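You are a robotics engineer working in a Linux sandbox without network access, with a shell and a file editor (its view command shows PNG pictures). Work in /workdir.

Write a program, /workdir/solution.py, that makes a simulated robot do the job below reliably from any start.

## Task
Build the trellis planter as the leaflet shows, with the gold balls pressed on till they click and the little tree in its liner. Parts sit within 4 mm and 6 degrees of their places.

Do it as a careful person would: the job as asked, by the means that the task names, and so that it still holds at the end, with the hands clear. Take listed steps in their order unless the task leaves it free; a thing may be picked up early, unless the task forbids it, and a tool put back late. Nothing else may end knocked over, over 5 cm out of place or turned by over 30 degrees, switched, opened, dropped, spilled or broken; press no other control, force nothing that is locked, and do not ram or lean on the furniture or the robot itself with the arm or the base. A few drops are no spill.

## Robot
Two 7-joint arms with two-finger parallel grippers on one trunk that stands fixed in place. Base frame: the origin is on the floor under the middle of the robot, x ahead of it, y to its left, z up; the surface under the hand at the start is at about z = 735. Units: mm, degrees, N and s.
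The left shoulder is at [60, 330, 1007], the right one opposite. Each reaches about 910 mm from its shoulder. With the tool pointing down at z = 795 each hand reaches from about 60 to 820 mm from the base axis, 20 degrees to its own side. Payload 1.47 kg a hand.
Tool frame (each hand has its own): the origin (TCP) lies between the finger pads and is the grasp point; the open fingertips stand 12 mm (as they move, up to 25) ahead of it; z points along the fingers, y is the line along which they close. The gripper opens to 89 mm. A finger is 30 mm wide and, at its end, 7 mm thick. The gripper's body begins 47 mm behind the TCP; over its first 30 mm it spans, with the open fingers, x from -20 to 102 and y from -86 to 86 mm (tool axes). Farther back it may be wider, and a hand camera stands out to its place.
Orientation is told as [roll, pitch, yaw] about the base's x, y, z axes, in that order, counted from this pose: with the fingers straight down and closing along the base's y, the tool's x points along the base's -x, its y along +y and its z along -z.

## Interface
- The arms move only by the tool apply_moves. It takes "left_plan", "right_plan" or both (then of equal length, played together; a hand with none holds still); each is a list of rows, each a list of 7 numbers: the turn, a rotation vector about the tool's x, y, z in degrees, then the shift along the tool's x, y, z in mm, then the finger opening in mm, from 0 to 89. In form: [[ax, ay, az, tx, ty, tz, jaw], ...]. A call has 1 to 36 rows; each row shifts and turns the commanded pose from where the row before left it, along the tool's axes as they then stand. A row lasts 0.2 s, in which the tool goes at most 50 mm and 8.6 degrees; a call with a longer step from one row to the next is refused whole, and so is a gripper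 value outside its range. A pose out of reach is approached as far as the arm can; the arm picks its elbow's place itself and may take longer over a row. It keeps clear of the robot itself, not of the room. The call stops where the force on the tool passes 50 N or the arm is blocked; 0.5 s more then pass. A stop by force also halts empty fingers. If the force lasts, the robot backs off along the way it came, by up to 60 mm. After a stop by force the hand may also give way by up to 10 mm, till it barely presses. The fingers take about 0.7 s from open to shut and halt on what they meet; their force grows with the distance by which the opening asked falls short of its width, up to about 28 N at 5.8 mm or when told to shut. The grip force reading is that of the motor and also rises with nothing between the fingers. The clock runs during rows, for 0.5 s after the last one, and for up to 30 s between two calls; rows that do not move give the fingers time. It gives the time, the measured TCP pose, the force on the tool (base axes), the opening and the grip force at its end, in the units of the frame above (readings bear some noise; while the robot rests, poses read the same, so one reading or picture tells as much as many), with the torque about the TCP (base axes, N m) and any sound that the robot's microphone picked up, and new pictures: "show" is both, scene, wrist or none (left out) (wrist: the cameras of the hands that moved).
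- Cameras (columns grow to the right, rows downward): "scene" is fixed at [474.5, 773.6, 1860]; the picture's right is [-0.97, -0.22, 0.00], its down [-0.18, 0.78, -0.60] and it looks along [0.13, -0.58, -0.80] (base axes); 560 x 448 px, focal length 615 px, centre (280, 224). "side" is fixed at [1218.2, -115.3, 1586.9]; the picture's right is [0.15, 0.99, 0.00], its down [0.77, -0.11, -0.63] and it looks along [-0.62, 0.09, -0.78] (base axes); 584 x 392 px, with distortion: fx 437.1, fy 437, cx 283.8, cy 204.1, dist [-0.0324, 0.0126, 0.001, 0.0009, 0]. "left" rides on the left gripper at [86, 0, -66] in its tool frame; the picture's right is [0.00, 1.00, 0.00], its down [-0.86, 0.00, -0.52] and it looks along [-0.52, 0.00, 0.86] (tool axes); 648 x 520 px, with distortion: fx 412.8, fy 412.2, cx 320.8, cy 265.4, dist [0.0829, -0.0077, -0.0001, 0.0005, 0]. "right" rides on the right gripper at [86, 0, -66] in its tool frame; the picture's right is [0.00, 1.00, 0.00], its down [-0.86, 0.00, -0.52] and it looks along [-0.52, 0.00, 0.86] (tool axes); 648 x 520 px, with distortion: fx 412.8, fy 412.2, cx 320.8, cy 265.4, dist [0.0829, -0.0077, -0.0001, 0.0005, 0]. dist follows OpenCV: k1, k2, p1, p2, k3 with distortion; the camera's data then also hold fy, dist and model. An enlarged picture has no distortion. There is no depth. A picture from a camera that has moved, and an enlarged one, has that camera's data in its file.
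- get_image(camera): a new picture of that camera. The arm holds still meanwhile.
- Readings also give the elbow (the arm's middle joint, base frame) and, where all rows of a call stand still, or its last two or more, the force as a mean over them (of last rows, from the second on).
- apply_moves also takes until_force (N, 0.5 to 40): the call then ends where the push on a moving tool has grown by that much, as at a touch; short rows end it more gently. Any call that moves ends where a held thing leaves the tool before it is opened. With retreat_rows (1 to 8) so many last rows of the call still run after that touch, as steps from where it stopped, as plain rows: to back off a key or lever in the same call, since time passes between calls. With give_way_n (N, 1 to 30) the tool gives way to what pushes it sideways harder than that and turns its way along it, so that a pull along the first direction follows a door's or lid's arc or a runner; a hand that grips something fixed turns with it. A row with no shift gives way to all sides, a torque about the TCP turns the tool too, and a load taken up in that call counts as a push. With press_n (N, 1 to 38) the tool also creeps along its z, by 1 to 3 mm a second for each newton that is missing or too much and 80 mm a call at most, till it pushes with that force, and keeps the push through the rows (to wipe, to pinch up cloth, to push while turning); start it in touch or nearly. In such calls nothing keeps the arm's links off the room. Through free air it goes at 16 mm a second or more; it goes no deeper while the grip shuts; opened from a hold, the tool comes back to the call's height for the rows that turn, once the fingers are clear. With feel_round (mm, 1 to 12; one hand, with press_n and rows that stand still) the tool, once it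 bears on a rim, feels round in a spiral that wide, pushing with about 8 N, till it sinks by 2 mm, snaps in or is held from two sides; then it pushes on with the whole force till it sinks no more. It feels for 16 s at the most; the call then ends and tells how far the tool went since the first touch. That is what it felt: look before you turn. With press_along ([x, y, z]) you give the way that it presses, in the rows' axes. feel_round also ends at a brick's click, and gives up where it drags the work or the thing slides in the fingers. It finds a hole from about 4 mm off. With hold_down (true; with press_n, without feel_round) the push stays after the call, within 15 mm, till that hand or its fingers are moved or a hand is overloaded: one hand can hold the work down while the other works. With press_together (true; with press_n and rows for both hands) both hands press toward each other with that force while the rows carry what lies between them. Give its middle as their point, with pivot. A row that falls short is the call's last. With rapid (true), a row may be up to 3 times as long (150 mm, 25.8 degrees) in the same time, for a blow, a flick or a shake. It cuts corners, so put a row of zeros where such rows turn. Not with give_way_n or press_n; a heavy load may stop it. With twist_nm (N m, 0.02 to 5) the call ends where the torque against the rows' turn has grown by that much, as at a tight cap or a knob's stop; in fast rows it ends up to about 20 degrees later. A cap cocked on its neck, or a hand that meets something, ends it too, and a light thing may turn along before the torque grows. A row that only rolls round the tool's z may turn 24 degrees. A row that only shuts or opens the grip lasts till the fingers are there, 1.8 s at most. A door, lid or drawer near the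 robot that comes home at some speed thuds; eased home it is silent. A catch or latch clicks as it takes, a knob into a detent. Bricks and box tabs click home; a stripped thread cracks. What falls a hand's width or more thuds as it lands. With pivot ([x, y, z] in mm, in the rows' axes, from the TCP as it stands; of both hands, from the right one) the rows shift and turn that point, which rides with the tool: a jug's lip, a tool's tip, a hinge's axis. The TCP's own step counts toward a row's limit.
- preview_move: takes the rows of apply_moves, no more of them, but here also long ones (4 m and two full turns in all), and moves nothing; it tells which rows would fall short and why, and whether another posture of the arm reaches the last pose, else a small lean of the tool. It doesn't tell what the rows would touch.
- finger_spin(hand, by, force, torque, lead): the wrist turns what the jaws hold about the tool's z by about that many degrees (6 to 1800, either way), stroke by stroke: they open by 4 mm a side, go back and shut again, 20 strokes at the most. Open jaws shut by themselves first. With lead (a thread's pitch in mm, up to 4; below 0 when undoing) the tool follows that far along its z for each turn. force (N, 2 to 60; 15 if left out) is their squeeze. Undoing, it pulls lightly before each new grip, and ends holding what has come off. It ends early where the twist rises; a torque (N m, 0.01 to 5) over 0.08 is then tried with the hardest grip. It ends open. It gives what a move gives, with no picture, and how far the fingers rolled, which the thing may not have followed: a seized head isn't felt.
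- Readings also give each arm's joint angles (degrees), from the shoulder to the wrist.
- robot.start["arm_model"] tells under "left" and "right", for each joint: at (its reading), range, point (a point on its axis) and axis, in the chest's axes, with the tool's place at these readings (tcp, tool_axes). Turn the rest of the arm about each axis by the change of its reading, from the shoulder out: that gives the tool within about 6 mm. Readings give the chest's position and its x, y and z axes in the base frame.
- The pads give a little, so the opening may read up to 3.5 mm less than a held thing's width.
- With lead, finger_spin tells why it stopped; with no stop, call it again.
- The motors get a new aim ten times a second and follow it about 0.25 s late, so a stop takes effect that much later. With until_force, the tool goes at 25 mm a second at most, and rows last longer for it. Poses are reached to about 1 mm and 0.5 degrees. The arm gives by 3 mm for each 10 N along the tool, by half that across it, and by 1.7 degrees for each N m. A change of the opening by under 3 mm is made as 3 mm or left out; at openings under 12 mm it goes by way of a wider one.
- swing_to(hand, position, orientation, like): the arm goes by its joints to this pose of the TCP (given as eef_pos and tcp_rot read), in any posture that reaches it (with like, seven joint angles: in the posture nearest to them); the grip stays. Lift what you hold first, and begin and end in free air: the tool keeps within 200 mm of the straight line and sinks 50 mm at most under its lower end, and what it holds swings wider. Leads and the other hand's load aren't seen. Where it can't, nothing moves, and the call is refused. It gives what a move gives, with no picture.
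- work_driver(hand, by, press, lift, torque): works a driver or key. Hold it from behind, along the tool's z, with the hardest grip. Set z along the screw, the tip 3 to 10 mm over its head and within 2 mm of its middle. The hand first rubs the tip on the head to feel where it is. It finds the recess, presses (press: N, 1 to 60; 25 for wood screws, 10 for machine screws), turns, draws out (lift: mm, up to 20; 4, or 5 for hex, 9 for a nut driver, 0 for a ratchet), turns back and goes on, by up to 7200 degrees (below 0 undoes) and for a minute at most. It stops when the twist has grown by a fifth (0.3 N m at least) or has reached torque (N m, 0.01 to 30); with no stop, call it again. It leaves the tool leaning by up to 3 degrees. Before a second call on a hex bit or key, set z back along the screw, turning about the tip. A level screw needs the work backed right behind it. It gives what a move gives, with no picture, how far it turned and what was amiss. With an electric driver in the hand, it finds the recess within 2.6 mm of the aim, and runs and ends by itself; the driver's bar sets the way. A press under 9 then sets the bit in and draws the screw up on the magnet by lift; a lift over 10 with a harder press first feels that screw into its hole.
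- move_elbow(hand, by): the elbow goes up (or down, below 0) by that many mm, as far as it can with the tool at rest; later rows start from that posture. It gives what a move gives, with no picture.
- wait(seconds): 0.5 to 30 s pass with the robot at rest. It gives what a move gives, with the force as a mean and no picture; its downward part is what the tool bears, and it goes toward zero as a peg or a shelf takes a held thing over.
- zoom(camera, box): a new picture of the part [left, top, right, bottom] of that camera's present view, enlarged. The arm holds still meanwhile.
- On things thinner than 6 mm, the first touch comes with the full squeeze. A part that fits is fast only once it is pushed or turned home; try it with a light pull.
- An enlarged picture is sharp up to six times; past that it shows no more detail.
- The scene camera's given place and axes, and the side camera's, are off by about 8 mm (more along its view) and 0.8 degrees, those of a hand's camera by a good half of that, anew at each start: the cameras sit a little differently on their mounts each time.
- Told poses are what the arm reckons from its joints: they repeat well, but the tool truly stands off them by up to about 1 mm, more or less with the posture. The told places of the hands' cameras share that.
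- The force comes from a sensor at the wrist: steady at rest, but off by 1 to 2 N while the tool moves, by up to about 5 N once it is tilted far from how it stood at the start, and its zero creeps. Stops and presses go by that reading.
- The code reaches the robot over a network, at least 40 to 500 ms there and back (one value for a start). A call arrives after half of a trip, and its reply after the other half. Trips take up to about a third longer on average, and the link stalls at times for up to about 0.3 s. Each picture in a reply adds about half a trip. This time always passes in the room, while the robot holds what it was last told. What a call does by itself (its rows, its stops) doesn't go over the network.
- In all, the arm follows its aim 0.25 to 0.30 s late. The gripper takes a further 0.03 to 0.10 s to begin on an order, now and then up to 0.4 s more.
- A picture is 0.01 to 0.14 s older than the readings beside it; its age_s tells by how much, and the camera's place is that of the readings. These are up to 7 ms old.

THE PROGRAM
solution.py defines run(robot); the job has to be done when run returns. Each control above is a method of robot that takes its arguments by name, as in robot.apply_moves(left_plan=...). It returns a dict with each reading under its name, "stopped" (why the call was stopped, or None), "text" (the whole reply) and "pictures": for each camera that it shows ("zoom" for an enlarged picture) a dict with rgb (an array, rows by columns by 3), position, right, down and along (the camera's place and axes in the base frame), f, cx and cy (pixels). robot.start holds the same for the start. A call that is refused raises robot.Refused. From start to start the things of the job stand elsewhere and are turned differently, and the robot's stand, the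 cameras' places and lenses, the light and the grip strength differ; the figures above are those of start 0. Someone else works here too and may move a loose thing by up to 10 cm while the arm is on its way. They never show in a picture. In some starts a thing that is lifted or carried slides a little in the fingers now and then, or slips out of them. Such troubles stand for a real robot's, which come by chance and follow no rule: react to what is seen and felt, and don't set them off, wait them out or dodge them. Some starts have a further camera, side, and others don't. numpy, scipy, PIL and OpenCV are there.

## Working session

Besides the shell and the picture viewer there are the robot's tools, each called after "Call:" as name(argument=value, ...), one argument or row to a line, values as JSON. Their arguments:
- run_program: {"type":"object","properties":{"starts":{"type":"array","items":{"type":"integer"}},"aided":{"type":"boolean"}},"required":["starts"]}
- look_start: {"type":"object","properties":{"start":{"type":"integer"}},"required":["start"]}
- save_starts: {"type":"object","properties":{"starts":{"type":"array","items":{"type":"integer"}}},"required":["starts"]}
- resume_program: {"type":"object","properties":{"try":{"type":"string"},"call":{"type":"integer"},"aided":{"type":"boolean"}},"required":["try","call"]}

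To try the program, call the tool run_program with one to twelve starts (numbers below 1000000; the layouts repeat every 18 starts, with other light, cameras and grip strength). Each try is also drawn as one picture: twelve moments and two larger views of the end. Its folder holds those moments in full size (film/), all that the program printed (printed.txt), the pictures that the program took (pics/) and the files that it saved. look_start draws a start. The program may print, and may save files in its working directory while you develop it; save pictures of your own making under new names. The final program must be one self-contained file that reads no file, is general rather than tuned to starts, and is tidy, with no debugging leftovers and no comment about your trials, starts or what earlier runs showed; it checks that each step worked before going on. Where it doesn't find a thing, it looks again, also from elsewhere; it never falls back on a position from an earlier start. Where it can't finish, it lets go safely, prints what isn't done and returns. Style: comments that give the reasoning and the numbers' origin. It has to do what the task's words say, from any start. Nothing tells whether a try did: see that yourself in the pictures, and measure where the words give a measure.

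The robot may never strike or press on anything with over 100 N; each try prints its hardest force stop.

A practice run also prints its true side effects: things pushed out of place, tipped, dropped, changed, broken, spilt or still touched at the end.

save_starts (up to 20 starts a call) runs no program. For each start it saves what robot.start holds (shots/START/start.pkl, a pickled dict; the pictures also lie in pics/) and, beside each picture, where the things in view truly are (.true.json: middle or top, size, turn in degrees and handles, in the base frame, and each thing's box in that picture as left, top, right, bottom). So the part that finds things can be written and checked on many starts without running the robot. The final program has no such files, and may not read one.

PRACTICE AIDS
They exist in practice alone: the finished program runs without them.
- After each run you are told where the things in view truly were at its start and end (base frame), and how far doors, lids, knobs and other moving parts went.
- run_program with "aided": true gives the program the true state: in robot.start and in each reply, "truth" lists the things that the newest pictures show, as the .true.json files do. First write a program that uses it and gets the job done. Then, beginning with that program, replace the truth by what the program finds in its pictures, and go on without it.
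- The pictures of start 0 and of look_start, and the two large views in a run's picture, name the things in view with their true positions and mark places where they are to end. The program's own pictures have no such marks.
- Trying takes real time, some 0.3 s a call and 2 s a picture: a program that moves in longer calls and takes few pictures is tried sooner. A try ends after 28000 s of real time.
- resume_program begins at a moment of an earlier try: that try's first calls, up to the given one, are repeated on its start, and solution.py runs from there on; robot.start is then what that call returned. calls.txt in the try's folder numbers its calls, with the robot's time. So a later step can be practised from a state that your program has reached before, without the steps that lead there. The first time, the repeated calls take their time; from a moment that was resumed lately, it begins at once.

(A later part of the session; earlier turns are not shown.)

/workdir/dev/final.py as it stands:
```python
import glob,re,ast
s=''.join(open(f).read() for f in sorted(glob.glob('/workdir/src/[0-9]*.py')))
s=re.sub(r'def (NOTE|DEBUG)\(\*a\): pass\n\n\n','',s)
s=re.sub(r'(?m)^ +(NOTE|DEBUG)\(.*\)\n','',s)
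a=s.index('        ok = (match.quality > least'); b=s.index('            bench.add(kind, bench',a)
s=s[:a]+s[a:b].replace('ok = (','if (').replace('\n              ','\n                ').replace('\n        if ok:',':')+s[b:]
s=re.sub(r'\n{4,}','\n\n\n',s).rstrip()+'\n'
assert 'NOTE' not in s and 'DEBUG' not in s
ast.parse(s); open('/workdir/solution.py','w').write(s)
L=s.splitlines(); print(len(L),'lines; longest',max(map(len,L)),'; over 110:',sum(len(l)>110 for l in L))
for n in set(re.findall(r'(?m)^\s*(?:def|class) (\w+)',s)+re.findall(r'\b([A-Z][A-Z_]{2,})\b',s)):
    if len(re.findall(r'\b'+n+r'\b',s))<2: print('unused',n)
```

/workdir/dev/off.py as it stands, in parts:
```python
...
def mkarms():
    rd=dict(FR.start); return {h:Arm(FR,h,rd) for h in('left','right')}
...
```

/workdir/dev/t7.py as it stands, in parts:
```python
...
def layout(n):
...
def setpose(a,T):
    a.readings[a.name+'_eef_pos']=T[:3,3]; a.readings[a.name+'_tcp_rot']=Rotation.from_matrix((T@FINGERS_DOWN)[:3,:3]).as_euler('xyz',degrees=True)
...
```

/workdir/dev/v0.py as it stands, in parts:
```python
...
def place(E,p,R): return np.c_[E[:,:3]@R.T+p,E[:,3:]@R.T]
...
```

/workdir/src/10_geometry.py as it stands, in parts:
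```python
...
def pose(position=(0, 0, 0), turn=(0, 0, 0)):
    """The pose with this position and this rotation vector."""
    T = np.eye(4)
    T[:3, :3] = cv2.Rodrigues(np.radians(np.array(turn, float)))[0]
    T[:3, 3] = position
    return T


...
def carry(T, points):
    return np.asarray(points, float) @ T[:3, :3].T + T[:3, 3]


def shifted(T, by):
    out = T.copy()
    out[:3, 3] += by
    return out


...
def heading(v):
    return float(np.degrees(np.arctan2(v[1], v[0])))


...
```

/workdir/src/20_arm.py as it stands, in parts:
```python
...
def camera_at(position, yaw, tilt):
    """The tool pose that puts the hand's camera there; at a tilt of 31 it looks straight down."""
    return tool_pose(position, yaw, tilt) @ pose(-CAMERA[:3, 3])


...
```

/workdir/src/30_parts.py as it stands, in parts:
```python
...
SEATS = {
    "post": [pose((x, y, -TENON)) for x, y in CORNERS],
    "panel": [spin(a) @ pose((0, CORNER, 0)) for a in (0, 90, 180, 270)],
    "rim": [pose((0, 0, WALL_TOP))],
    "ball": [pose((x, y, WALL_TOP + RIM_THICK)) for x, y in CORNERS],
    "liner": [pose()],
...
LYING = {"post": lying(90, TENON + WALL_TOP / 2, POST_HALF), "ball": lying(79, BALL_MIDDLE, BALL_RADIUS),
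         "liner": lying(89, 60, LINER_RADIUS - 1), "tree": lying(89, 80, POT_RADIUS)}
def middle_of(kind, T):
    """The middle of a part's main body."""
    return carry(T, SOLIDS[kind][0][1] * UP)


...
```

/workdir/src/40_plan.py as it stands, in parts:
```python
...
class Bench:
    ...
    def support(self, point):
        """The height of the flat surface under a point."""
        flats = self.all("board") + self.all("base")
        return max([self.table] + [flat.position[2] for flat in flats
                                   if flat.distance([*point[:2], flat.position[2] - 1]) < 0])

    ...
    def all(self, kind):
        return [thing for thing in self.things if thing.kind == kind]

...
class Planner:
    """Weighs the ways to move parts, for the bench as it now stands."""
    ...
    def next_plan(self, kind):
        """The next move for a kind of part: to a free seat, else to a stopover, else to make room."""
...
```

```bash
cd /workdir && cat dev/off.py | head -30; cat > dev/t35.py <<'E'
"""a ball lies at a far spot; with and without the memory of stopovers"""
from t7 import *
def go(n,p,yaw,memory):
    b=layout(n); arms=list(mkarms().values())
    for k in('post','panel','rim'):
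        for t,s in zip(b.all(k),SEATS[k]): t.pose=b.base.pose@s; t.seat=s
    balls=b.all('ball')
    for t,i in zip(balls[1:],[j for j in range(4) if j!=int(yaw/15)%4]): t.seat=SEATS['ball'][i]; t.pose=b.base.pose@t.seat
    t=balls[0]; t.pose=pose((*p,b.support([*p,0])),(0,0,yaw))@LYING['ball']
    t.pose=shifted(t.pose,np.r_[p-carry(t.pose,(0,0,16))[:2],0])
    for a in arms:
        off=np.array([-300,400*a.side,330]); a.rest=camera_at(b.base.position+off,heading(-off),-35); setpose(a,a.rest)
    out=[]
    for k in range(8):
        try: pl=Planner(b,arms).next_plan('ball')
        except Trouble as e: out.append('TROUBLE'); break
        pl.thing.pose=pl.goal
        if pl.place.is_seat: out.append('seat'); break
        if memory: b.stops.append(pl.goal)
        out.append('%s%s(%.0f,%.0f)h%.0f'%(pl.arm.name[0],'L' if pl.thing.fallen else 'S',*middle_of('ball',pl.goal)[:2],heading(pl.goal[:3,2])))
    return out
for yaw in map(int,sys.argv[2:]):
    t0=time.time(); print(yaw,go(10,np.array([790.,227]),yaw,int(sys.argv[1])),'%.0f'%(time.time()-t0),flush=True)
E
cd dev; (timeout 280 python3 t35.py 1 0 45 90 135 > /tmp/a1.txt 2>&1 &) ; timeout 280 python3 t35.py 1 180 225 270 315 > /tmp/a2.txt 2>&1; cat /tmp/a1.txt /tmp/a2.txt
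```

```text
import sys,os,glob,pickle,time,json
src=''.join(open(f).read() for f in sorted(glob.glob('/workdir/src/[1-7]*.py')))
D_=f'/tmp/lib{os.getpid()}'; os.makedirs(D_,exist_ok=True); open(D_+'/lib.py','w').write(src); sys.path.insert(0,D_)
from lib import *
np.set_printoptions(precision=1,suppress=True,linewidth=220)
class FR: start=pickle.load(open('/workdir/shots/0/start.pkl','rb'))
def mkarms():
    rd=dict(FR.start); return {h:Arm(FR,h,rd) for h in('left','right')}
def loadv(f,arms):
    pic,rd,meta=pickle.load(open(f,'rb')); a=arms[meta['hand']]; a.readings.update(rd)
    if not isinstance(pic['rgb'],np.ndarray) or pic['rgb'].ndim<3: pic['rgb']=cv2.imdecode(pic['rgb'],1)
    v=View(pic,a); v.meta=meta; v.rgb=pic['rgb']; v.name=os.path.basename(f); return v
def draw(v,items,others=(),crop=True,size=400):
    S=3; im=cv2.resize((255*(v.rgb/255.)**0.7).astype(np.uint8),None,fx=S,fy=S,interpolation=cv2.INTER_CUBIC); allp=[]
    for kind,T,col in items:
        e=v.visible_edges(kind,T,[o for o in others if o.pose is not T])
        if len(e):
            p,_=v.trace(e,T); allp.append(p)
            for q in p: cv2.circle(im,(int((q[0]+.5)*S),int((q[1]+.5)*S)),2 if crop else 3,col,-1)
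    if crop and allp:
        p=np.vstack(allp)*S; c=(p.min(0)+p.max(0))/2; h=(p.max(0)-p.min(0)).max()/2+30
        im=cv2.getRectSubPix(im,(int(2*h),int(2*h)),tuple(c)); im=cv2.resize(im,(size,size),interpolation=cv2.INTER_AREA)
    else: im=cv2.resize(im,(size,size if crop else size*520//648),interpolation=cv2.INTER_AREA)
    im=np.ascontiguousarray(im[::-1,::-1]); cv2.putText(im,v.name[:-4],(3,14),0,0.5,(255,255,0)); return im
def sheet(ims,f,cols=4):
    while len(ims)%cols: ims=ims+[ims[0]*0]
    cv2.imwrite(f,np.vstack([np.hstack(ims[i:i+cols]) for i in range(0,len(ims),cols)])[...,::-1])
def load(f):
    """new format: returns dict with views, bench, arms"""
    d=pickle.load(open(f,'rb')); arms=mkarms()
0 ['lL(790,222)h135', 'lS(790,222)h0', 'seat'] 12
180 ['lS(790,232)h0', 'seat'] 3
225 ['lS(787,230)h0', 'seat'] 4
270 ['lS(785,227)h0', 'seat'] 4
315 ['lS(787,224)h0', 'seat'] 3
```

```bash
cd /workdir; sleep 20; cat /tmp/a1.txt; cat > dev/t36.py <<'E'
"""a ball lies at a far spot and a first stopover there has changed nothing"""
from t7 import *
def go(n,p,yaw):
    b=layout(n); arms=list(mkarms().values())
    for k in('post','panel','rim'):
        for t,s in zip(b.all(k),SEATS[k]): t.pose=b.base.pose@s; t.seat=s
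    balls=b.all('ball')
    for t,i in zip(balls[1:],[j for j in range(4) if j!=int(yaw/15)%4]): t.seat=SEATS['ball'][i]; t.pose=b.base.pose@t.seat
    t=balls[0]; t.pose=pose((*p,b.support([*p,0])),(0,0,yaw))@LYING['ball']
    t.pose=shifted(t.pose,np.r_[p-carry(t.pose,(0,0,16))[:2],0]); b.stops.append(t.pose)
    for a in arms:
        off=np.array([-300,400*a.side,330]); a.rest=camera_at(b.base.position+off,heading(-off),-35); setpose(a,a.rest)
    out=[]
    for k in range(8):
        try: pl=Planner(b,arms).next_plan('ball')
        except Trouble as e: out.append('TROUBLE'); break
        pl.thing.pose=pl.goal
        if pl.place.is_seat: out.append('seat'); break
        b.stops.append(pl.goal)
        out.append('%s%s(%.0f,%.0f)h%.0f'%(pl.arm.name[0],'L' if pl.thing.fallen else 'S',*middle_of('ball',pl.goal)[:2],heading(pl.goal[:3,2])))
    return out
for yaw in map(int,sys.argv[1:]):
    t0=time.time(); print(yaw,go(10,np.array([790.,227]),yaw),'%.0f'%(time.time()-t0),flush=True)
E
cd dev; (timeout 280 python3 t36.py 0 45 90 110 > /tmp/a1.txt 2>&1 &) ; timeout 280 python3 t36.py 120 130 135 180 20 > /tmp/a2.txt 2>&1; sleep 10; cat /tmp/a1.txt /tmp/a2.txt
```

```text
0 ['lL(790,222)h135', 'lS(790,222)h0', 'seat'] 12
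45 ['lL(793,224)h90', 'lS(793,224)h0', 'seat'] 9
90 ['lL(795,227)h90', 'lS(795,227)h0', 'seat'] 8
135 ['lL(793,230)h90', 'lS(793,230)h0', 'seat'] 8
0 ['lL(720,240)h90', 'lS(720,240)h0', 'seat'] 16
45 ['lL(720,240)h90', 'lS(720,240)h0', 'seat'] 16
90 ['lL(720,240)h90', 'lS(720,240)h0', 'seat'] 16
110 ['lL(720,240)h90', 'lS(720,240)h0', 'seat'] 16
120 ['lL(720,240)h90', 'lS(720,240)h0', 'seat'] 16
130 ['lL(720,240)h90', 'lS(720,240)h0', 'seat'] 16
135 ['lL(720,240)h90', 'lS(720,240)h0', 'seat'] 16
180 ['lS(790,232)h0', 'seat'] 3
20 ['lL(720,240)h90', 'lS(720,240)h0', 'seat'] 16
```

```bash
cd /workdir && grep -n "\.force\b" src/*.py; python3 dev/final.py && cp solution.py dev/solution_v028.py && rm -rf src_v028 && cp -r src src_v028 && diff solution.py dev/solution_v026.py; python3 -c "import solution" && md5sum solution.py
```

```text
2016 lines; longest 119 ; over 110: 12
unused TCP
unused INTER_LINEAR
165a166,169
>     def force(self):
>         return np.array(self.reading("contact_force"), float)
> 
>     @property
634d637
<         self.stops = []         # poses in which parts were put down since one was last built in
700,703c703
<         free[0], merit[0] = free[0] and level and thing.fallen, merit.max() + 1
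<         for T in self.stops:        # where it was put down like this before, that led nowhere
<             if abs(T[2, 2] - rest[2, 2]) < 0.5:
<                 merit -= 100 * (np.linalg.norm(points - middle_of(thing.kind, T), axis=1) < 50 + reach)
---
>         free[0], merit[0] = free[0] and level and thing.fallen, np.inf
1921d1920
<             self.bench.stops.clear()
1924d1922
<             self.bench.stops.append(thing.pose)
0c401a2f03597741047a13e8c2b18135  solution.py
```

Call:
run_program(
  starts=[82,84,85,86,87,88,89,90,91,92,93,94],
)

```text
start 82: the program ran to its end; ended at 924 s after 491 calls; force stops 0; side effects: none; picture: runs/028_start82/film.png
truly, at the start (base frame, mm): grooved post middle [560.0, -82.0, 813.0], turned -90.0 degrees; grooved post middle [560.0, -134.0, 813.0], turned -90.0 degrees; grooved post middle [560.0, -186.0, 813.0], turned -90.0 degrees; grooved post middle [560.0, -238.0, 813.0], turned -90.0 degrees; trellis panel middle [625.0, 370.0, 794.0], turned -90.0 degrees; trellis panel middle [683.0, 370.0, 794.0], turned -90.0 degrees; trellis panel middle [741.0, 370.0, 794.0], turned -90.0 degrees; trellis panel middle [799.0, 370.0, 794.0], turned -90.0 degrees; planter rim middle [794.0, 90.0, 763.0], turned -90.0 degrees; zinc liner middle [666.0, -101.0, 805.0], turned 162.0 degrees; silk box tree middle [794.0, -154.0, 853.0], turned -165.0 degrees; ball finial middle [606.0, 459.0, 751.0], turned 123.0 degrees; ball finial middle [632.0, 279.0, 761.0], turned 35.0 degrees; ball finial middle [729.0, 233.0, 761.0], turned -72.0 degrees; ball finial middle [521.0, -20.0, 761.0], turned -135.0 degrees; planter base middle [615.0, 90.0, 756.0], turned -90.0 degrees
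truly, at the end (base frame, mm): grooved post middle [673.0, 148.0, 819.0], turned -90.0 degrees; grooved post middle [557.0, 148.0, 819.0], turned -89.0 degrees; grooved post middle [557.0, 32.0, 819.0], turned 0.0 degrees; grooved post middle [673.0, 32.0, 819.0], turned -180.0 degrees; trellis panel middle [616.0, 31.0, 816.0], turned 0.0 degrees; trellis panel middle [615.0, 148.0, 816.0], turned 0.0 degrees; trellis panel middle [674.0, 89.0, 816.0], turned 90.0 degrees; trellis panel middle [557.0, 89.0, 816.0], turned -90.0 degrees; planter rim middle [616.0, 89.0, 871.0], turned -90.0 degrees; zinc liner middle [616.0, 90.0, 827.0], turned -154.0 degrees; silk box tree middle [615.0, 91.0, 880.0], turned -150.0 degrees; ball finial middle [557.0, 32.0, 893.0], turned -88.0 degrees; ball finial middle [557.0, 148.0, 893.0], turned -173.0 degrees; ball finial middle [673.0, 148.0, 893.0], turned 64.0 degrees; ball finial middle [673.0, 32.0, 893.0], turned 152.0 degrees
The planter is built.

start 84: the program ran to its end; ended at 1077 s after 615 calls; force stops 0; side effects: none; picture: runs/028_start84/film.png
truly, at the start (base frame, mm): grooved post middle [560.0, -82.0, 813.0], turned -90.0 degrees; grooved post middle [560.0, -134.0, 813.0], turned -90.0 degrees; grooved post middle [560.0, -186.0, 813.0], turned -90.0 degrees; grooved post middle [560.0, -238.0, 813.0], turned -90.0 degrees; trellis panel middle [625.0, 370.0, 794.0], turned -90.0 degrees; trellis panel middle [683.0, 370.0, 794.0], turned -90.0 degrees; trellis panel middle [741.0, 370.0, 794.0], turned -90.0 degrees; trellis panel middle [799.0, 370.0, 794.0], turned -90.0 degrees; planter rim middle [794.0, 90.0, 763.0], turned -90.0 degrees; zinc liner middle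 [738.0, -62.0, 805.0], turned 167.0 degrees; silk box tree middle [684.0, -240.0, 853.0], turned -5.0 degrees; ball finial middle [585.0, 386.0, 761.0], turned -128.0 degrees; ball finial middle [566.0, 195.0, 761.0], turned 147.0 degrees; ball finial middle [709.0, 258.0, 761.0], turned 32.0 degrees; ball finial middle [607.0, -55.0, 761.0], turned -10.0 degrees; planter base middle [615.0, 90.0, 756.0], turned -90.0 degrees
truly, at the end (base frame, mm): grooved post middle [673.0, 148.0, 819.0], turned -89.0 degrees; grooved post middle [557.0, 32.0, 819.0], turned 0.0 degrees; grooved post middle [557.0, 148.0, 819.0], turned -90.0 degrees; grooved post middle [674.0, 32.0, 819.0], turned 179.0 degrees; trellis panel middle [616.0, 147.0, 816.0], turned 0.0 degrees; trellis panel middle [557.0, 90.0, 816.0], turned -90.0 degrees; trellis panel middle [674.0, 90.0, 816.0], turned 90.0 degrees; trellis panel middle [616.0, 32.0, 816.0], turned 0.0 degrees; planter rim middle [616.0, 90.0, 872.0], turned -90.0 degrees; zinc liner middle [616.0, 90.0, 827.0], turned -162.0 degrees; silk box tree middle [615.0, 89.0, 880.0], turned -80.0 degrees; ball finial middle [557.0, 148.0, 893.0], turned -69.0 degrees; ball finial middle [674.0, 31.0, 893.0], turned -62.0 degrees; ball finial middle [557.0, 32.0, 893.0], turned -48.0 degrees; ball finial middle [673.0, 148.0, 893.0], turned -164.0 degrees
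Looking again, as the fingers read 14.4 mm, which is no ball.
Looking again, as the part slipped out of the fingers.
The planter is built.

start 85: the program ran to its end; ended at 1560 s after 819 calls; force stops 0; side effects: none; picture: runs/028_start85/film.png
truly, at the start (base frame, mm): grooved post middle [560.0, -182.0, 813.0], turned -90.0 degrees; grooved post middle [560.0, -234.0, 813.0], turned -90.0 degrees; grooved post middle [560.0, -286.0, 813.0], turned -90.0 degrees; grooved post middle [560.0, -338.0, 813.0], turned -90.0 degrees; trellis panel middle [625.0, 270.0, 794.0], turned -90.0 degrees; trellis panel middle [683.0, 270.0, 794.0], turned -90.0 degrees; trellis panel middle [741.0, 270.0, 794.0], turned -90.0 degrees; trellis panel middle [799.0, 270.0, 794.0], turned -90.0 degrees; planter rim middle [794.0, -10.0, 763.0], turned -90.0 degrees; zinc liner middle [797.0, -269.0, 805.0], turned -52.0 degrees; silk box tree middle [652.0, -350.0, 853.0], turned -58.0 degrees; ball finial middle [524.0, 341.0, 761.0], turned 150.0 degrees; ball finial middle [604.0, 368.0, 746.0], turned -178.0 degrees; ball finial middle [598.0, 182.0, 761.0], turned 36.0 degrees; ball finial middle [663.0, 168.0, 761.0], turned -89.0 degrees; planter base middle [615.0, -10.0, 756.0], turned -90.0 degrees
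truly, at the end (base frame, mm): grooved post middle [557.0, -68.0, 819.0], turned -90.0 degrees; grooved post middle [557.0, 48.0, 819.0], turned 0.0 degrees; grooved post middle [673.0, -68.0, 819.0], turned -92.0 degrees; grooved post middle [673.0, 48.0, 819.0], turned 0.0 degrees; trellis panel middle [616.0, 48.0, 816.0], turned 0.0 degrees; trellis panel middle [557.0, -9.0, 816.0], turned -90.0 degrees; trellis panel middle [616.0, -67.0, 816.0], turned 0.0 degrees; trellis panel middle [674.0, -9.0, 816.0], turned -90.0 degrees; planter rim middle [615.0, -10.0, 872.0], turned 0.0 degrees; zinc liner middle [615.0, -10.0, 827.0], turned 85.0 degrees; silk box tree middle [614.0, -175.0, 786.0], turned 5.0 degrees; ball finial middle [557.0, -68.0, 893.0], turned 105.0 degrees; ball finial middle [673.0, -68.0, 893.0], turned -66.0 degrees; ball finial middle [673.0, 48.0, 893.0], turned 150.0 degrees; ball finial middle [557.0, 48.0, 893.0], turned 136.0 degrees
Looking again, as the ball is no longer where it was.
Looking again, as the part slipped out of the fingers.
Looking again, as the part slipped out of the fingers.
Looking again, as no clear way for the arm.
Looking again, as no clear way for the arm.
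Looking again, as no clear way for the arm.
Looking again, as no clear way for the arm.
Looking again, as no clear way for the arm.
Stopping, as no clear way for the arm.
Not done: 1 x tree not built in.

start 86: the program ran to its end; ended at 871 s after 509 calls; force stops 0; side effects: none; picture: runs/028_start86/film.png
truly, at the start (base frame, mm): grooved post middle [560.0, -182.0, 813.0], turned -90.0 degrees; grooved post middle [560.0, -234.0, 813.0], turned -90.0 degrees; grooved post middle [560.0, -286.0, 813.0], turned -90.0 degrees; grooved post middle [560.0, -338.0, 813.0], turned -90.0 degrees; trellis panel middle [625.0, 270.0, 794.0], turned -90.0 degrees; trellis panel middle [683.0, 270.0, 794.0], turned -90.0 degrees; trellis panel middle [741.0, 270.0, 794.0], turned -90.0 degrees; trellis panel middle [799.0, 270.0, 794.0], turned -90.0 degrees; planter rim middle [794.0, -10.0, 763.0], turned -90.0 degrees; zinc liner middle [734.0, -160.0, 805.0], turned -66.0 degrees; silk box tree middle [690.0, -342.0, 853.0], turned -178.0 degrees; ball finial middle [709.0, 154.0, 761.0], turned 87.0 degrees; ball finial middle [835.0, 227.0, 761.0], turned -70.0 degrees; ball finial middle [621.0, 442.0, 746.0], turned 148.0 degrees; ball finial middle [573.0, 347.0, 761.0], turned 108.0 degrees; planter base middle [615.0, -10.0, 756.0], turned -90.0 degrees
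truly, at the end (base frame, mm): grooved post middle [557.0, -68.0, 819.0], turned -90.0 degrees; grooved post middle [673.0, 48.0, 819.0], turned -180.0 degrees; grooved post middle [673.0, -68.0, 819.0], turned -91.0 degrees; grooved post middle [557.0, 48.0, 819.0], turned 0.0 degrees; trellis panel middle [557.0, -10.0, 816.0], turned -90.0 degrees; trellis panel middle [616.0, 48.0, 816.0], turned 0.0 degrees; trellis panel middle [616.0, -69.0, 816.0], turned 0.0 degrees; trellis panel middle [674.0, -10.0, 816.0], turned -89.0 degrees; planter rim middle [615.0, -10.0, 871.0], turned -90.0 degrees; zinc liner middle [615.0, -11.0, 827.0], turned -20.0 degrees; silk box tree middle [616.0, -10.0, 880.0], turned 107.0 degrees; ball finial middle [557.0, -68.0, 893.0], turned -63.0 degrees; ball finial middle [673.0, 48.0, 893.0], turned -83.0 degrees; ball finial middle [673.0, -68.0, 893.0], turned 136.0 degrees; ball finial middle [557.0, 48.0, 893.0], turned 152.0 degrees
The planter is built.

start 87: the program ran to its end; ended at 1423 s after 753 calls; force stops 0; side effects: none; picture: runs/028_start87/film.png
truly, at the start (base frame, mm): grooved post middle [560.0, -232.0, 813.0], turned -90.0 degrees; grooved post middle [560.0, -284.0, 813.0], turned -90.0 degrees; grooved post middle [560.0, -336.0, 813.0], turned -90.0 degrees; grooved post middle [560.0, -388.0, 813.0], turned -90.0 degrees; trellis panel middle [625.0, 220.0, 794.0], turned -90.0 degrees; trellis panel middle [683.0, 220.0, 794.0], turned -90.0 degrees; trellis panel middle [741.0, 220.0, 794.0], turned -90.0 degrees; trellis panel middle [799.0, 220.0, 794.0], turned -90.0 degrees; planter rim middle [794.0, -60.0, 763.0], turned -90.0 degrees; zinc liner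 middle [707.0, -210.0, 805.0], turned 49.0 degrees; silk box tree middle [723.0, -393.0, 853.0], turned 96.0 degrees; ball finial middle [548.0, 383.0, 746.0], turned -148.0 degrees; ball finial middle [589.0, 90.0, 761.0], turned 178.0 degrees; ball finial middle [664.0, 75.0, 761.0], turned -55.0 degrees; ball finial middle [512.0, 138.0, 751.0], turned -12.0 degrees; planter base middle [615.0, -60.0, 756.0], turned -90.0 degrees
truly, at the end (base frame, mm): grooved post middle [557.0, -118.0, 819.0], turned -90.0 degrees; grooved post middle [673.0, -118.0, 819.0], turned -90.0 degrees; grooved post middle [557.0, -2.0, 819.0], turned 0.0 degrees; grooved post middle [673.0, -2.0, 819.0], turned 0.0 degrees; trellis panel middle [615.0, -118.0, 816.0], turned 0.0 degrees; trellis panel middle [558.0, -60.0, 816.0], turned -90.0 degrees; trellis panel middle [615.0, -3.0, 816.0], turned 0.0 degrees; trellis panel middle [674.0, -61.0, 816.0], turned -90.0 degrees; planter rim middle [615.0, -60.0, 871.0], turned 0.0 degrees; zinc liner middle [615.0, -61.0, 827.0], turned 109.0 degrees; silk box tree middle [615.0, -59.0, 880.0], turned 6.0 degrees; ball finial middle [673.0, -2.0, 893.0], turned -172.0 degrees; ball finial middle [557.0, -118.0, 893.0], turned 134.0 degrees; ball finial middle [557.0, -2.0, 893.0], turned -11.0 degrees; ball finial middle [673.0, -118.0, 893.0], turned 62.0 degrees
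Looking again, as a liner has been moved.
Looking again, as the ball is not where it was put.
The planter is built.

start 88: the program ran to its end; ended at 1080 s after 578 calls; force stops 0; side effects: none; picture: runs/028_start88/film.png
truly, at the start (base frame, mm): grooved post middle [560.0, -132.0, 813.0], turned -90.0 degrees; grooved post middle [560.0, -184.0, 813.0], turned -90.0 degrees; grooved post middle [560.0, -236.0, 813.0], turned -90.0 degrees; grooved post middle [560.0, -288.0, 813.0], turned -90.0 degrees; trellis panel middle [625.0, 320.0, 794.0], turned -90.0 degrees; trellis panel middle [683.0, 320.0, 794.0], turned -90.0 degrees; trellis panel middle [741.0, 320.0, 794.0], turned -90.0 degrees; trellis panel middle [799.0, 320.0, 794.0], turned -90.0 degrees; planter rim middle [794.0, 40.0, 763.0], turned -90.0 degrees; zinc liner middle [788.0, -152.0, 805.0], turned 134.0 degrees; silk box tree middle [643.0, -285.0, 853.0], turned -128.0 degrees; ball finial middle [615.0, 176.0, 761.0], turned 103.0 degrees; ball finial middle [730.0, 200.0, 761.0], turned -98.0 degrees; ball finial middle [534.0, 141.0, 761.0], turned -95.0 degrees; ball finial middle [588.0, 280.0, 761.0], turned 177.0 degrees; planter base middle [615.0, 40.0, 756.0], turned -90.0 degrees
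truly, at the end (base frame, mm): grooved post middle [557.0, 98.0, 819.0], turned 0.0 degrees; grooved post middle [557.0, -18.0, 819.0], turned 0.0 degrees; grooved post middle [673.0, -18.0, 819.0], turned 0.0 degrees; grooved post middle [673.0, 98.0, 819.0], turned -180.0 degrees; trellis panel middle [558.0, 40.0, 816.0], turned -90.0 degrees; trellis panel middle [616.0, 98.0, 816.0], turned 0.0 degrees; trellis panel middle [673.0, 40.0, 816.0], turned 90.0 degrees; trellis panel middle [616.0, -19.0, 816.0], turned -180.0 degrees; planter rim middle [616.0, 40.0, 871.0], turned -90.0 degrees; zinc liner middle [615.0, 41.0, 827.0], turned -149.0 degrees; silk box tree middle [615.0, 40.0, 880.0], turned -22.0 degrees; ball finial middle [557.0, -18.0, 893.0], turned -36.0 degrees; ball finial middle [557.0, 98.0, 893.0], turned 52.0 degrees; ball finial middle [673.0, -18.0, 893.0], turned 11.0 degrees; ball finial middle [673.0, 98.0, 893.0], turned 133.0 degrees
Looking again, as the part slipped out of the fingers.
The planter is built.

start 89: the program ran to its end; ended at 900 s after 499 calls; force stops 0; side effects: none; picture: runs/028_start89/film.png
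truly, at the start (base frame, mm): grooved post middle [560.0, -82.0, 813.0], turned -90.0 degrees; grooved post middle [560.0, -134.0, 813.0], turned -90.0 degrees; grooved post middle [560.0, -186.0, 813.0], turned -90.0 degrees; grooved post middle [560.0, -238.0, 813.0], turned -90.0 degrees; trellis panel middle [625.0, 370.0, 794.0], turned -90.0 degrees; trellis panel middle [683.0, 370.0, 794.0], turned -90.0 degrees; trellis panel middle [741.0, 370.0, 794.0], turned -90.0 degrees; trellis panel middle [799.0, 370.0, 794.0], turned -90.0 degrees; planter rim middle [794.0, 90.0, 763.0], turned -90.0 degrees; zinc liner middle [671.0, -56.0, 805.0], turned -104.0 degrees; silk box tree middle [705.0, -394.0, 775.0], turned -9.0 degrees; ball finial middle [683.0, 219.0, 761.0], turned 162.0 degrees; ball finial middle [630.0, 225.0, 761.0], turned 161.0 degrees; ball finial middle [849.0, 445.0, 761.0], turned -64.0 degrees; ball finial middle [660.0, 270.0, 761.0], turned -62.0 degrees; planter base middle [615.0, 90.0, 756.0], turned -90.0 degrees
truly, at the end (base frame, mm): grooved post middle [673.0, 148.0, 819.0], turned -90.0 degrees; grooved post middle [673.0, 32.0, 819.0], turned 180.0 degrees; grooved post middle [557.0, 32.0, 819.0], turned 0.0 degrees; grooved post middle [557.0, 148.0, 819.0], turned -90.0 degrees; trellis panel middle [616.0, 31.0, 816.0], turned 0.0 degrees; trellis panel middle [616.0, 148.0, 816.0], turned 0.0 degrees; trellis panel middle [557.0, 89.0, 816.0], turned -90.0 degrees; trellis panel middle [673.0, 89.0, 816.0], turned 90.0 degrees; planter rim middle [615.0, 90.0, 871.0], turned -180.0 degrees; zinc liner middle [613.0, 90.0, 827.0], turned 150.0 degrees; silk box tree middle [615.0, 89.0, 880.0], turned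 40.0 degrees; ball finial middle [673.0, 148.0, 893.0], turned -168.0 degrees; ball finial middle [557.0, 148.0, 893.0], turned -5.0 degrees; ball finial middle [673.0, 32.0, 893.0], turned -33.0 degrees; ball finial middle [557.0, 32.0, 893.0], turned -76.0 degrees
The planter is built.

start 90: the program ran to its end; ended at 1350 s after 745 calls; force stops 0; side effects: none; picture: runs/028_start90/film.png
truly, at the start (base frame, mm): grooved post middle [560.0, -182.0, 813.0], turned -90.0 degrees; grooved post middle [560.0, -234.0, 813.0], turned -90.0 degrees; grooved post middle [560.0, -286.0, 813.0], turned -90.0 degrees; grooved post middle [560.0, -338.0, 813.0], turned -90.0 degrees; trellis panel middle [625.0, 270.0, 794.0], turned -90.0 degrees; trellis panel middle [683.0, 270.0, 794.0], turned -90.0 degrees; trellis panel middle [741.0, 270.0, 794.0], turned -90.0 degrees; trellis panel middle [799.0, 270.0, 794.0], turned -90.0 degrees; planter rim middle [794.0, -10.0, 763.0], turned -90.0 degrees; zinc liner middle [660.0, -194.0, 805.0], turned 127.0 degrees; silk box tree middle [760.0, -327.0, 853.0], turned -78.0 degrees; ball finial middle [523.0, 337.0, 761.0], turned -166.0 degrees; ball finial middle [533.0, 143.0, 761.0], turned 107.0 degrees; ball finial middle [681.0, 132.0, 761.0], turned -64.0 degrees; ball finial middle [828.0, 94.0, 761.0], turned -58.0 degrees; serviette middle [731.0, 797.0, 751.0], its own corners [[751.0, 872.0, 736.0], [805.0, 751.0, 736.0], [763.0, 696.0, 736.0], [659.0, 844.0, 736.0]], 25% lying open
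truly, at the end (base frame, mm): grooved post middle [673.0, 48.0, 819.0], turned -90.0 degrees; grooved post middle [557.0, -68.0, 819.0], turned -90.0 degrees; grooved post middle [673.0, -68.0, 819.0], turned -90.0 degrees; grooved post middle [557.0, 48.0, 819.0], turned 0.0 degrees; trellis panel middle [616.0, 48.0, 816.0], turned 0.0 degrees; trellis panel middle [557.0, -10.0, 816.0], turned -90.0 degrees; trellis panel middle [616.0, -68.0, 816.0], turned 0.0 degrees; trellis panel middle [673.0, -11.0, 816.0], turned -90.0 degrees; planter rim middle [615.0, -10.0, 871.0], turned 0.0 degrees; zinc liner middle [616.0, -9.0, 827.0], turned 36.0 degrees; silk box tree middle [616.0, -10.0, 880.0], turned -48.0 degrees; ball finial middle [557.0, 48.0, 893.0], turned -33.0 degrees; ball finial middle [673.0, -68.0, 893.0], turned 122.0 degrees; ball finial middle [557.0, -68.0, 893.0], turned 173.0 degrees; ball finial middle [673.0, 48.0, 893.0], turned -133.0 degrees
Looking again, as the tree is not where it was put.
Stopping, as no loose tree is to be seen from anywhere.
Not done: 1 x tree not built in.

start 91: the program ran to its end; ended at 1034 s after 566 calls; force stops 0; side effects: none; picture: runs/028_start91/film.png
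truly, at the start (base frame, mm): grooved post middle [560.0, -82.0, 813.0], turned -90.0 degrees; grooved post middle [560.0, -134.0, 813.0], turned -90.0 degrees; grooved post middle [560.0, -186.0, 813.0], turned -90.0 degrees; grooved post middle [560.0, -238.0, 813.0], turned -90.0 degrees; trellis panel middle [625.0, 370.0, 794.0], turned -90.0 degrees; trellis panel middle [683.0, 370.0, 794.0], turned -90.0 degrees; trellis panel middle [741.0, 370.0, 794.0], turned -90.0 degrees; trellis panel middle [799.0, 370.0, 794.0], turned -90.0 degrees; planter rim middle [794.0, 90.0, 763.0], turned -90.0 degrees; zinc liner middle [792.0, -85.0, 805.0], turned -47.0 degrees; silk box tree middle [667.0, -64.0, 853.0], turned 108.0 degrees; ball finial middle [680.0, 218.0, 761.0], turned -133.0 degrees; ball finial middle [720.0, 273.0, 761.0], turned 69.0 degrees; ball finial middle [663.0, 266.0, 761.0], turned 67.0 degrees; ball finial middle [764.0, 231.0, 761.0], turned -62.0 degrees; planter base middle [615.0, 90.0, 756.0], turned -90.0 degrees
truly, at the end (base frame, mm): grooved post middle [673.0, 32.0, 819.0], turned 90.0 degrees; grooved post middle [673.0, 148.0, 819.0], turned 90.0 degrees; grooved post middle [557.0, 32.0, 819.0], turned 0.0 degrees; grooved post middle [557.0, 148.0, 819.0], turned -90.0 degrees; trellis panel middle [616.0, 32.0, 816.0], turned 0.0 degrees; trellis panel middle [616.0, 148.0, 816.0], turned 0.0 degrees; trellis panel middle [557.0, 90.0, 816.0], turned -90.0 degrees; trellis panel middle [673.0, 89.0, 816.0], turned 90.0 degrees; planter rim middle [616.0, 90.0, 871.0], turned 180.0 degrees; zinc liner middle [616.0, 89.0, 827.0], turned -77.0 degrees; silk box tree middle [616.0, 90.0, 880.0], turned 78.0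 degrees; ball finial middle [673.0, 148.0, 893.0], turned -54.0 degrees; ball finial middle [557.0, 32.0, 893.0], turned 55.0 degrees; ball finial middle [557.0, 148.0, 893.0], turned -53.0 degrees; ball finial middle [674.0, 31.0, 893.0], turned 28.0 degrees
Looking again, as the ball is no longer where it was.
The planter is built.

start 92: the program ran to its end; ended at 1094 s after 528 calls; force stops 0; side effects: none; picture: runs/028_start92/film.png
truly, at the start (base frame, mm): grooved post middle [560.0, -182.0, 813.0], turned -90.0 degrees; grooved post middle [560.0, -234.0, 813.0], turned -90.0 degrees; grooved post middle [560.0, -286.0, 813.0], turned -90.0 degrees; grooved post middle [560.0, -338.0, 813.0], turned -90.0 degrees; trellis panel middle [625.0, 270.0, 794.0], turned -90.0 degrees; trellis panel middle [683.0, 270.0, 794.0], turned -90.0 degrees; trellis panel middle [741.0, 270.0, 794.0], turned -90.0 degrees; trellis panel middle [799.0, 270.0, 794.0], turned -90.0 degrees; planter rim middle [794.0, -10.0, 763.0], turned -90.0 degrees; zinc liner middle [705.0, -164.0, 805.0], turned 66.0 degrees; silk box tree middle [648.0, -339.0, 853.0], turned -62.0 degrees; ball finial middle [739.0, 135.0, 761.0], turned -34.0 degrees; ball finial middle [584.0, 233.0, 761.0], turned 77.0 degrees; ball finial middle [525.0, 213.0, 761.0], turned -23.0 degrees; ball finial middle [585.0, 109.0, 761.0], turned -64.0 degrees; planter base middle [615.0, -10.0, 756.0], turned -90.0 degrees
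truly, at the end (base frame, mm): grooved post middle [557.0, 48.0, 819.0], turned 0.0 degrees; grooved post middle [557.0, -68.0, 819.0], turned -90.0 degrees; grooved post middle [673.0, -68.0, 819.0], turned -90.0 degrees; grooved post middle [673.0, 48.0, 819.0], turned -90.0 degrees; trellis panel middle [557.0, -10.0, 816.0], turned -90.0 degrees; trellis panel middle [616.0, 48.0, 816.0], turned 0.0 degrees; trellis panel middle [616.0, -69.0, 816.0], turned 0.0 degrees; trellis panel middle [674.0, -10.0, 816.0], turned -90.0 degrees; planter rim middle [616.0, -10.0, 871.0], turned -90.0 degrees; zinc liner middle [616.0, -10.0, 827.0], turned 109.0 degrees; silk box tree middle [616.0, -9.0, 880.0], turned 58.0 degrees; ball finial middle [673.0, 48.0, 893.0], turned -79.0 degrees; ball finial middle [557.0, 48.0, 893.0], turned 107.0 degrees; ball finial middle [557.0, -68.0, 893.0], turned -41.0 degrees; ball finial middle [673.0, -68.0, 893.0], turned -46.0 degrees
Looking again, as the liner is not where it was put.
The planter is built.

start 93: the program ran to its end; ended at 1155 s after 620 calls; force stops 0; side effects: none; picture: runs/028_start93/film.png
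truly, at the start (base frame, mm): grooved post middle [560.0, -182.0, 813.0], turned -90.0 degrees; grooved post middle [560.0, -234.0, 813.0], turned -90.0 degrees; grooved post middle [560.0, -286.0, 813.0], turned -90.0 degrees; grooved post middle [560.0, -338.0, 813.0], turned -90.0 degrees; trellis panel middle [625.0, 270.0, 794.0], turned -90.0 degrees; trellis panel middle [683.0, 270.0, 794.0], turned -90.0 degrees; trellis panel middle [741.0, 270.0, 794.0], turned -90.0 degrees; trellis panel middle [799.0, 270.0, 794.0], turned -90.0 degrees; planter rim middle [794.0, -10.0, 763.0], turned -90.0 degrees; zinc liner middle [672.0, -185.0, 805.0], turned 1.0 degrees; silk box tree middle [709.0, -493.0, 775.0], turned -5.0 degrees; ball finial middle [647.0, 189.0, 761.0], turned -28.0 degrees; ball finial middle [582.0, 184.0, 761.0], turned 161.0 degrees; ball finial middle [697.0, 118.0, 761.0], turned 74.0 degrees; ball finial middle [608.0, 129.0, 761.0], turned 69.0 degrees; planter base middle [615.0, -10.0, 756.0], turned -90.0 degrees
truly, at the end (base frame, mm): grooved post middle [673.0, -68.0, 819.0], turned -90.0 degrees; grooved post middle [557.0, 48.0, 819.0], turned 0.0 degrees; grooved post middle [673.0, 48.0, 819.0], turned 179.0 degrees; grooved post middle [557.0, -68.0, 819.0], turned -90.0 degrees; trellis panel middle [557.0, -10.0, 816.0], turned -90.0 degrees; trellis panel middle [616.0, 48.0, 816.0], turned 0.0 degrees; trellis panel middle [616.0, -68.0, 816.0], turned 0.0 degrees; trellis panel middle [673.0, -10.0, 816.0], turned -90.0 degrees; planter rim middle [616.0, -10.0, 871.0], turned -90.0 degrees; zinc liner middle [616.0, -11.0, 827.0], turned 47.0 degrees; silk box tree middle [615.0, -10.0, 880.0], turned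 -140.0 degrees; ball finial middle [557.0, 48.0, 893.0], turned 78.0 degrees; ball finial middle [673.0, 48.0, 893.0], turned -154.0 degrees; ball finial middle [673.0, -68.0, 893.0], turned 5.0 degrees; ball finial middle [557.0, -68.0, 893.0], turned -66.0 degrees
Looking again, as the ball is no longer where it was.
The planter is built.

start 94: the program ran to its end; ended at 962 s after 540 calls; force stops 0; side effects: none; picture: runs/028_start94/film.png
truly, at the start (base frame, mm): grooved post middle [560.0, -182.0, 813.0], turned -90.0 degrees; grooved post middle [560.0, -234.0, 813.0], turned -90.0 degrees; grooved post middle [560.0, -286.0, 813.0], turned -90.0 degrees; grooved post middle [560.0, -338.0, 813.0], turned -90.0 degrees; trellis panel middle [625.0, 270.0, 794.0], turned -90.0 degrees; trellis panel middle [683.0, 270.0, 794.0], turned -90.0 degrees; trellis panel middle [741.0, 270.0, 794.0], turned -90.0 degrees; trellis panel middle [799.0, 270.0, 794.0], turned -90.0 degrees; planter rim middle [794.0, -10.0, 763.0], turned -90.0 degrees; zinc liner middle [834.0, -167.0, 805.0], turned 111.0 degrees; silk box tree middle [693.0, -364.0, 853.0], turned 39.0 degrees; ball finial middle [596.0, 114.0, 761.0], turned 0.0 degrees; ball finial middle [531.0, 450.0, 746.0], turned -132.0 degrees; ball finial middle [521.0, 140.0, 761.0], turned -45.0 degrees; ball finial middle [670.0, 133.0, 761.0], turned -92.0 degrees; planter base middle [615.0, -10.0, 756.0], turned -90.0 degrees
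truly, at the end (base frame, mm): grooved post middle [673.0, -68.0, 819.0], turned -90.0 degrees; grooved post middle [557.0, 48.0, 819.0], turned 0.0 degrees; grooved post middle [673.0, 48.0, 819.0], turned -89.0 degrees; grooved post middle [557.0, -68.0, 819.0], turned -90.0 degrees; trellis panel middle [616.0, 47.0, 816.0], turned 0.0 degrees; trellis panel middle [557.0, -11.0, 816.0], turned -90.0 degrees; trellis panel middle [616.0, -69.0, 816.0], turned 0.0 degrees; trellis panel middle [674.0, -11.0, 816.0], turned -90.0 degrees; planter rim middle [615.0, -10.0, 871.0], turned 0.0 degrees; zinc liner middle [615.0, -10.0, 827.0], turned 113.0 degrees; silk box tree middle [616.0, -10.0, 880.0], turned -35.0 degrees; ball finial middle [557.0, 48.0, 893.0], turned -16.0 degrees; ball finial middle [673.0, 48.0, 893.0], turned 143.0 degrees; ball finial middle [673.0, -68.0, 893.0], turned 165.0 degrees; ball finial middle [557.0, -68.0, 893.0], turned -152.0 degrees
The planter is built.
```

```bash
cd /workdir; ls runs/028_start90/pics | tail -50 | tr '\n' ' '; echo; tail -150 runs/028_start90/calls.txt | cut -c1-150 | head -40
```

```text
720_right.json 720_right.png 725_left.json 725_left.png 728_left.json 728_left.png 732_left.json 732_left.png 735_left.json 735_left.png 738_left.json 738_left.png 741_left.json 741_left.png 746_right.json 746_right.png 749_right.json 749_right.png 752_right.json 752_right.png 755_right.json 755_right.png 758_right.json 758_right.png 761_right.json 761_right.png 767_left.json 767_left.png 770_left.json 770_left.png 773_left.json 773_left.png 776_left.json 776_left.png 779_left.json 779_left.png 782_left.json 782_left.png 787_right.json 787_right.png 790_right.json 790_right.png 793_right.json 793_right.png 796_right.json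 796_right.png 799_right.json 799_right.png 802_right.json 802_right.png 
596 1077.8 s wait
597 1078.0 s zoom
598 1082.7 s apply_moves
599 1083.9 s wait
600 1084.0 s get_image
601 1085.3 s wait
602 1085.5 s get_image
603 1086.9 s apply_moves
604 1090.0 s apply_moves
605 1091.8 s apply_moves
606 1094.1 s apply_moves
607 1099.9 s apply_moves
608 1101.1 s wait
609 1101.2 s get_image
610 1102.5 s wait
611 1102.7 s zoom
612 1105.7 s apply_moves
613 1107.2 s apply_moves
614 1110.1 s apply_moves
615 1115.4 s apply_moves
616 1117.1 s apply_moves
617 1119.2 s apply_moves
618 1120.5 s apply_moves
619 1123.0 s apply_moves
620 1124.2 s wait
621 1124.3 s get_image
622 1125.6 s wait
623 1125.8 s zoom
624 1127.9 s apply_moves
625 1134.3 s apply_moves
626 1137.3 s swing_to
627 1139.8 s apply_moves
628 1140.9 s wait
629 1141.1 s get_image
630 1143.5 s apply_moves
631 1144.7 s wait
632 1144.9 s get_image
633 1147.3 s apply_moves
634 1148.4 s wait
635 1148.6 s get_image
```

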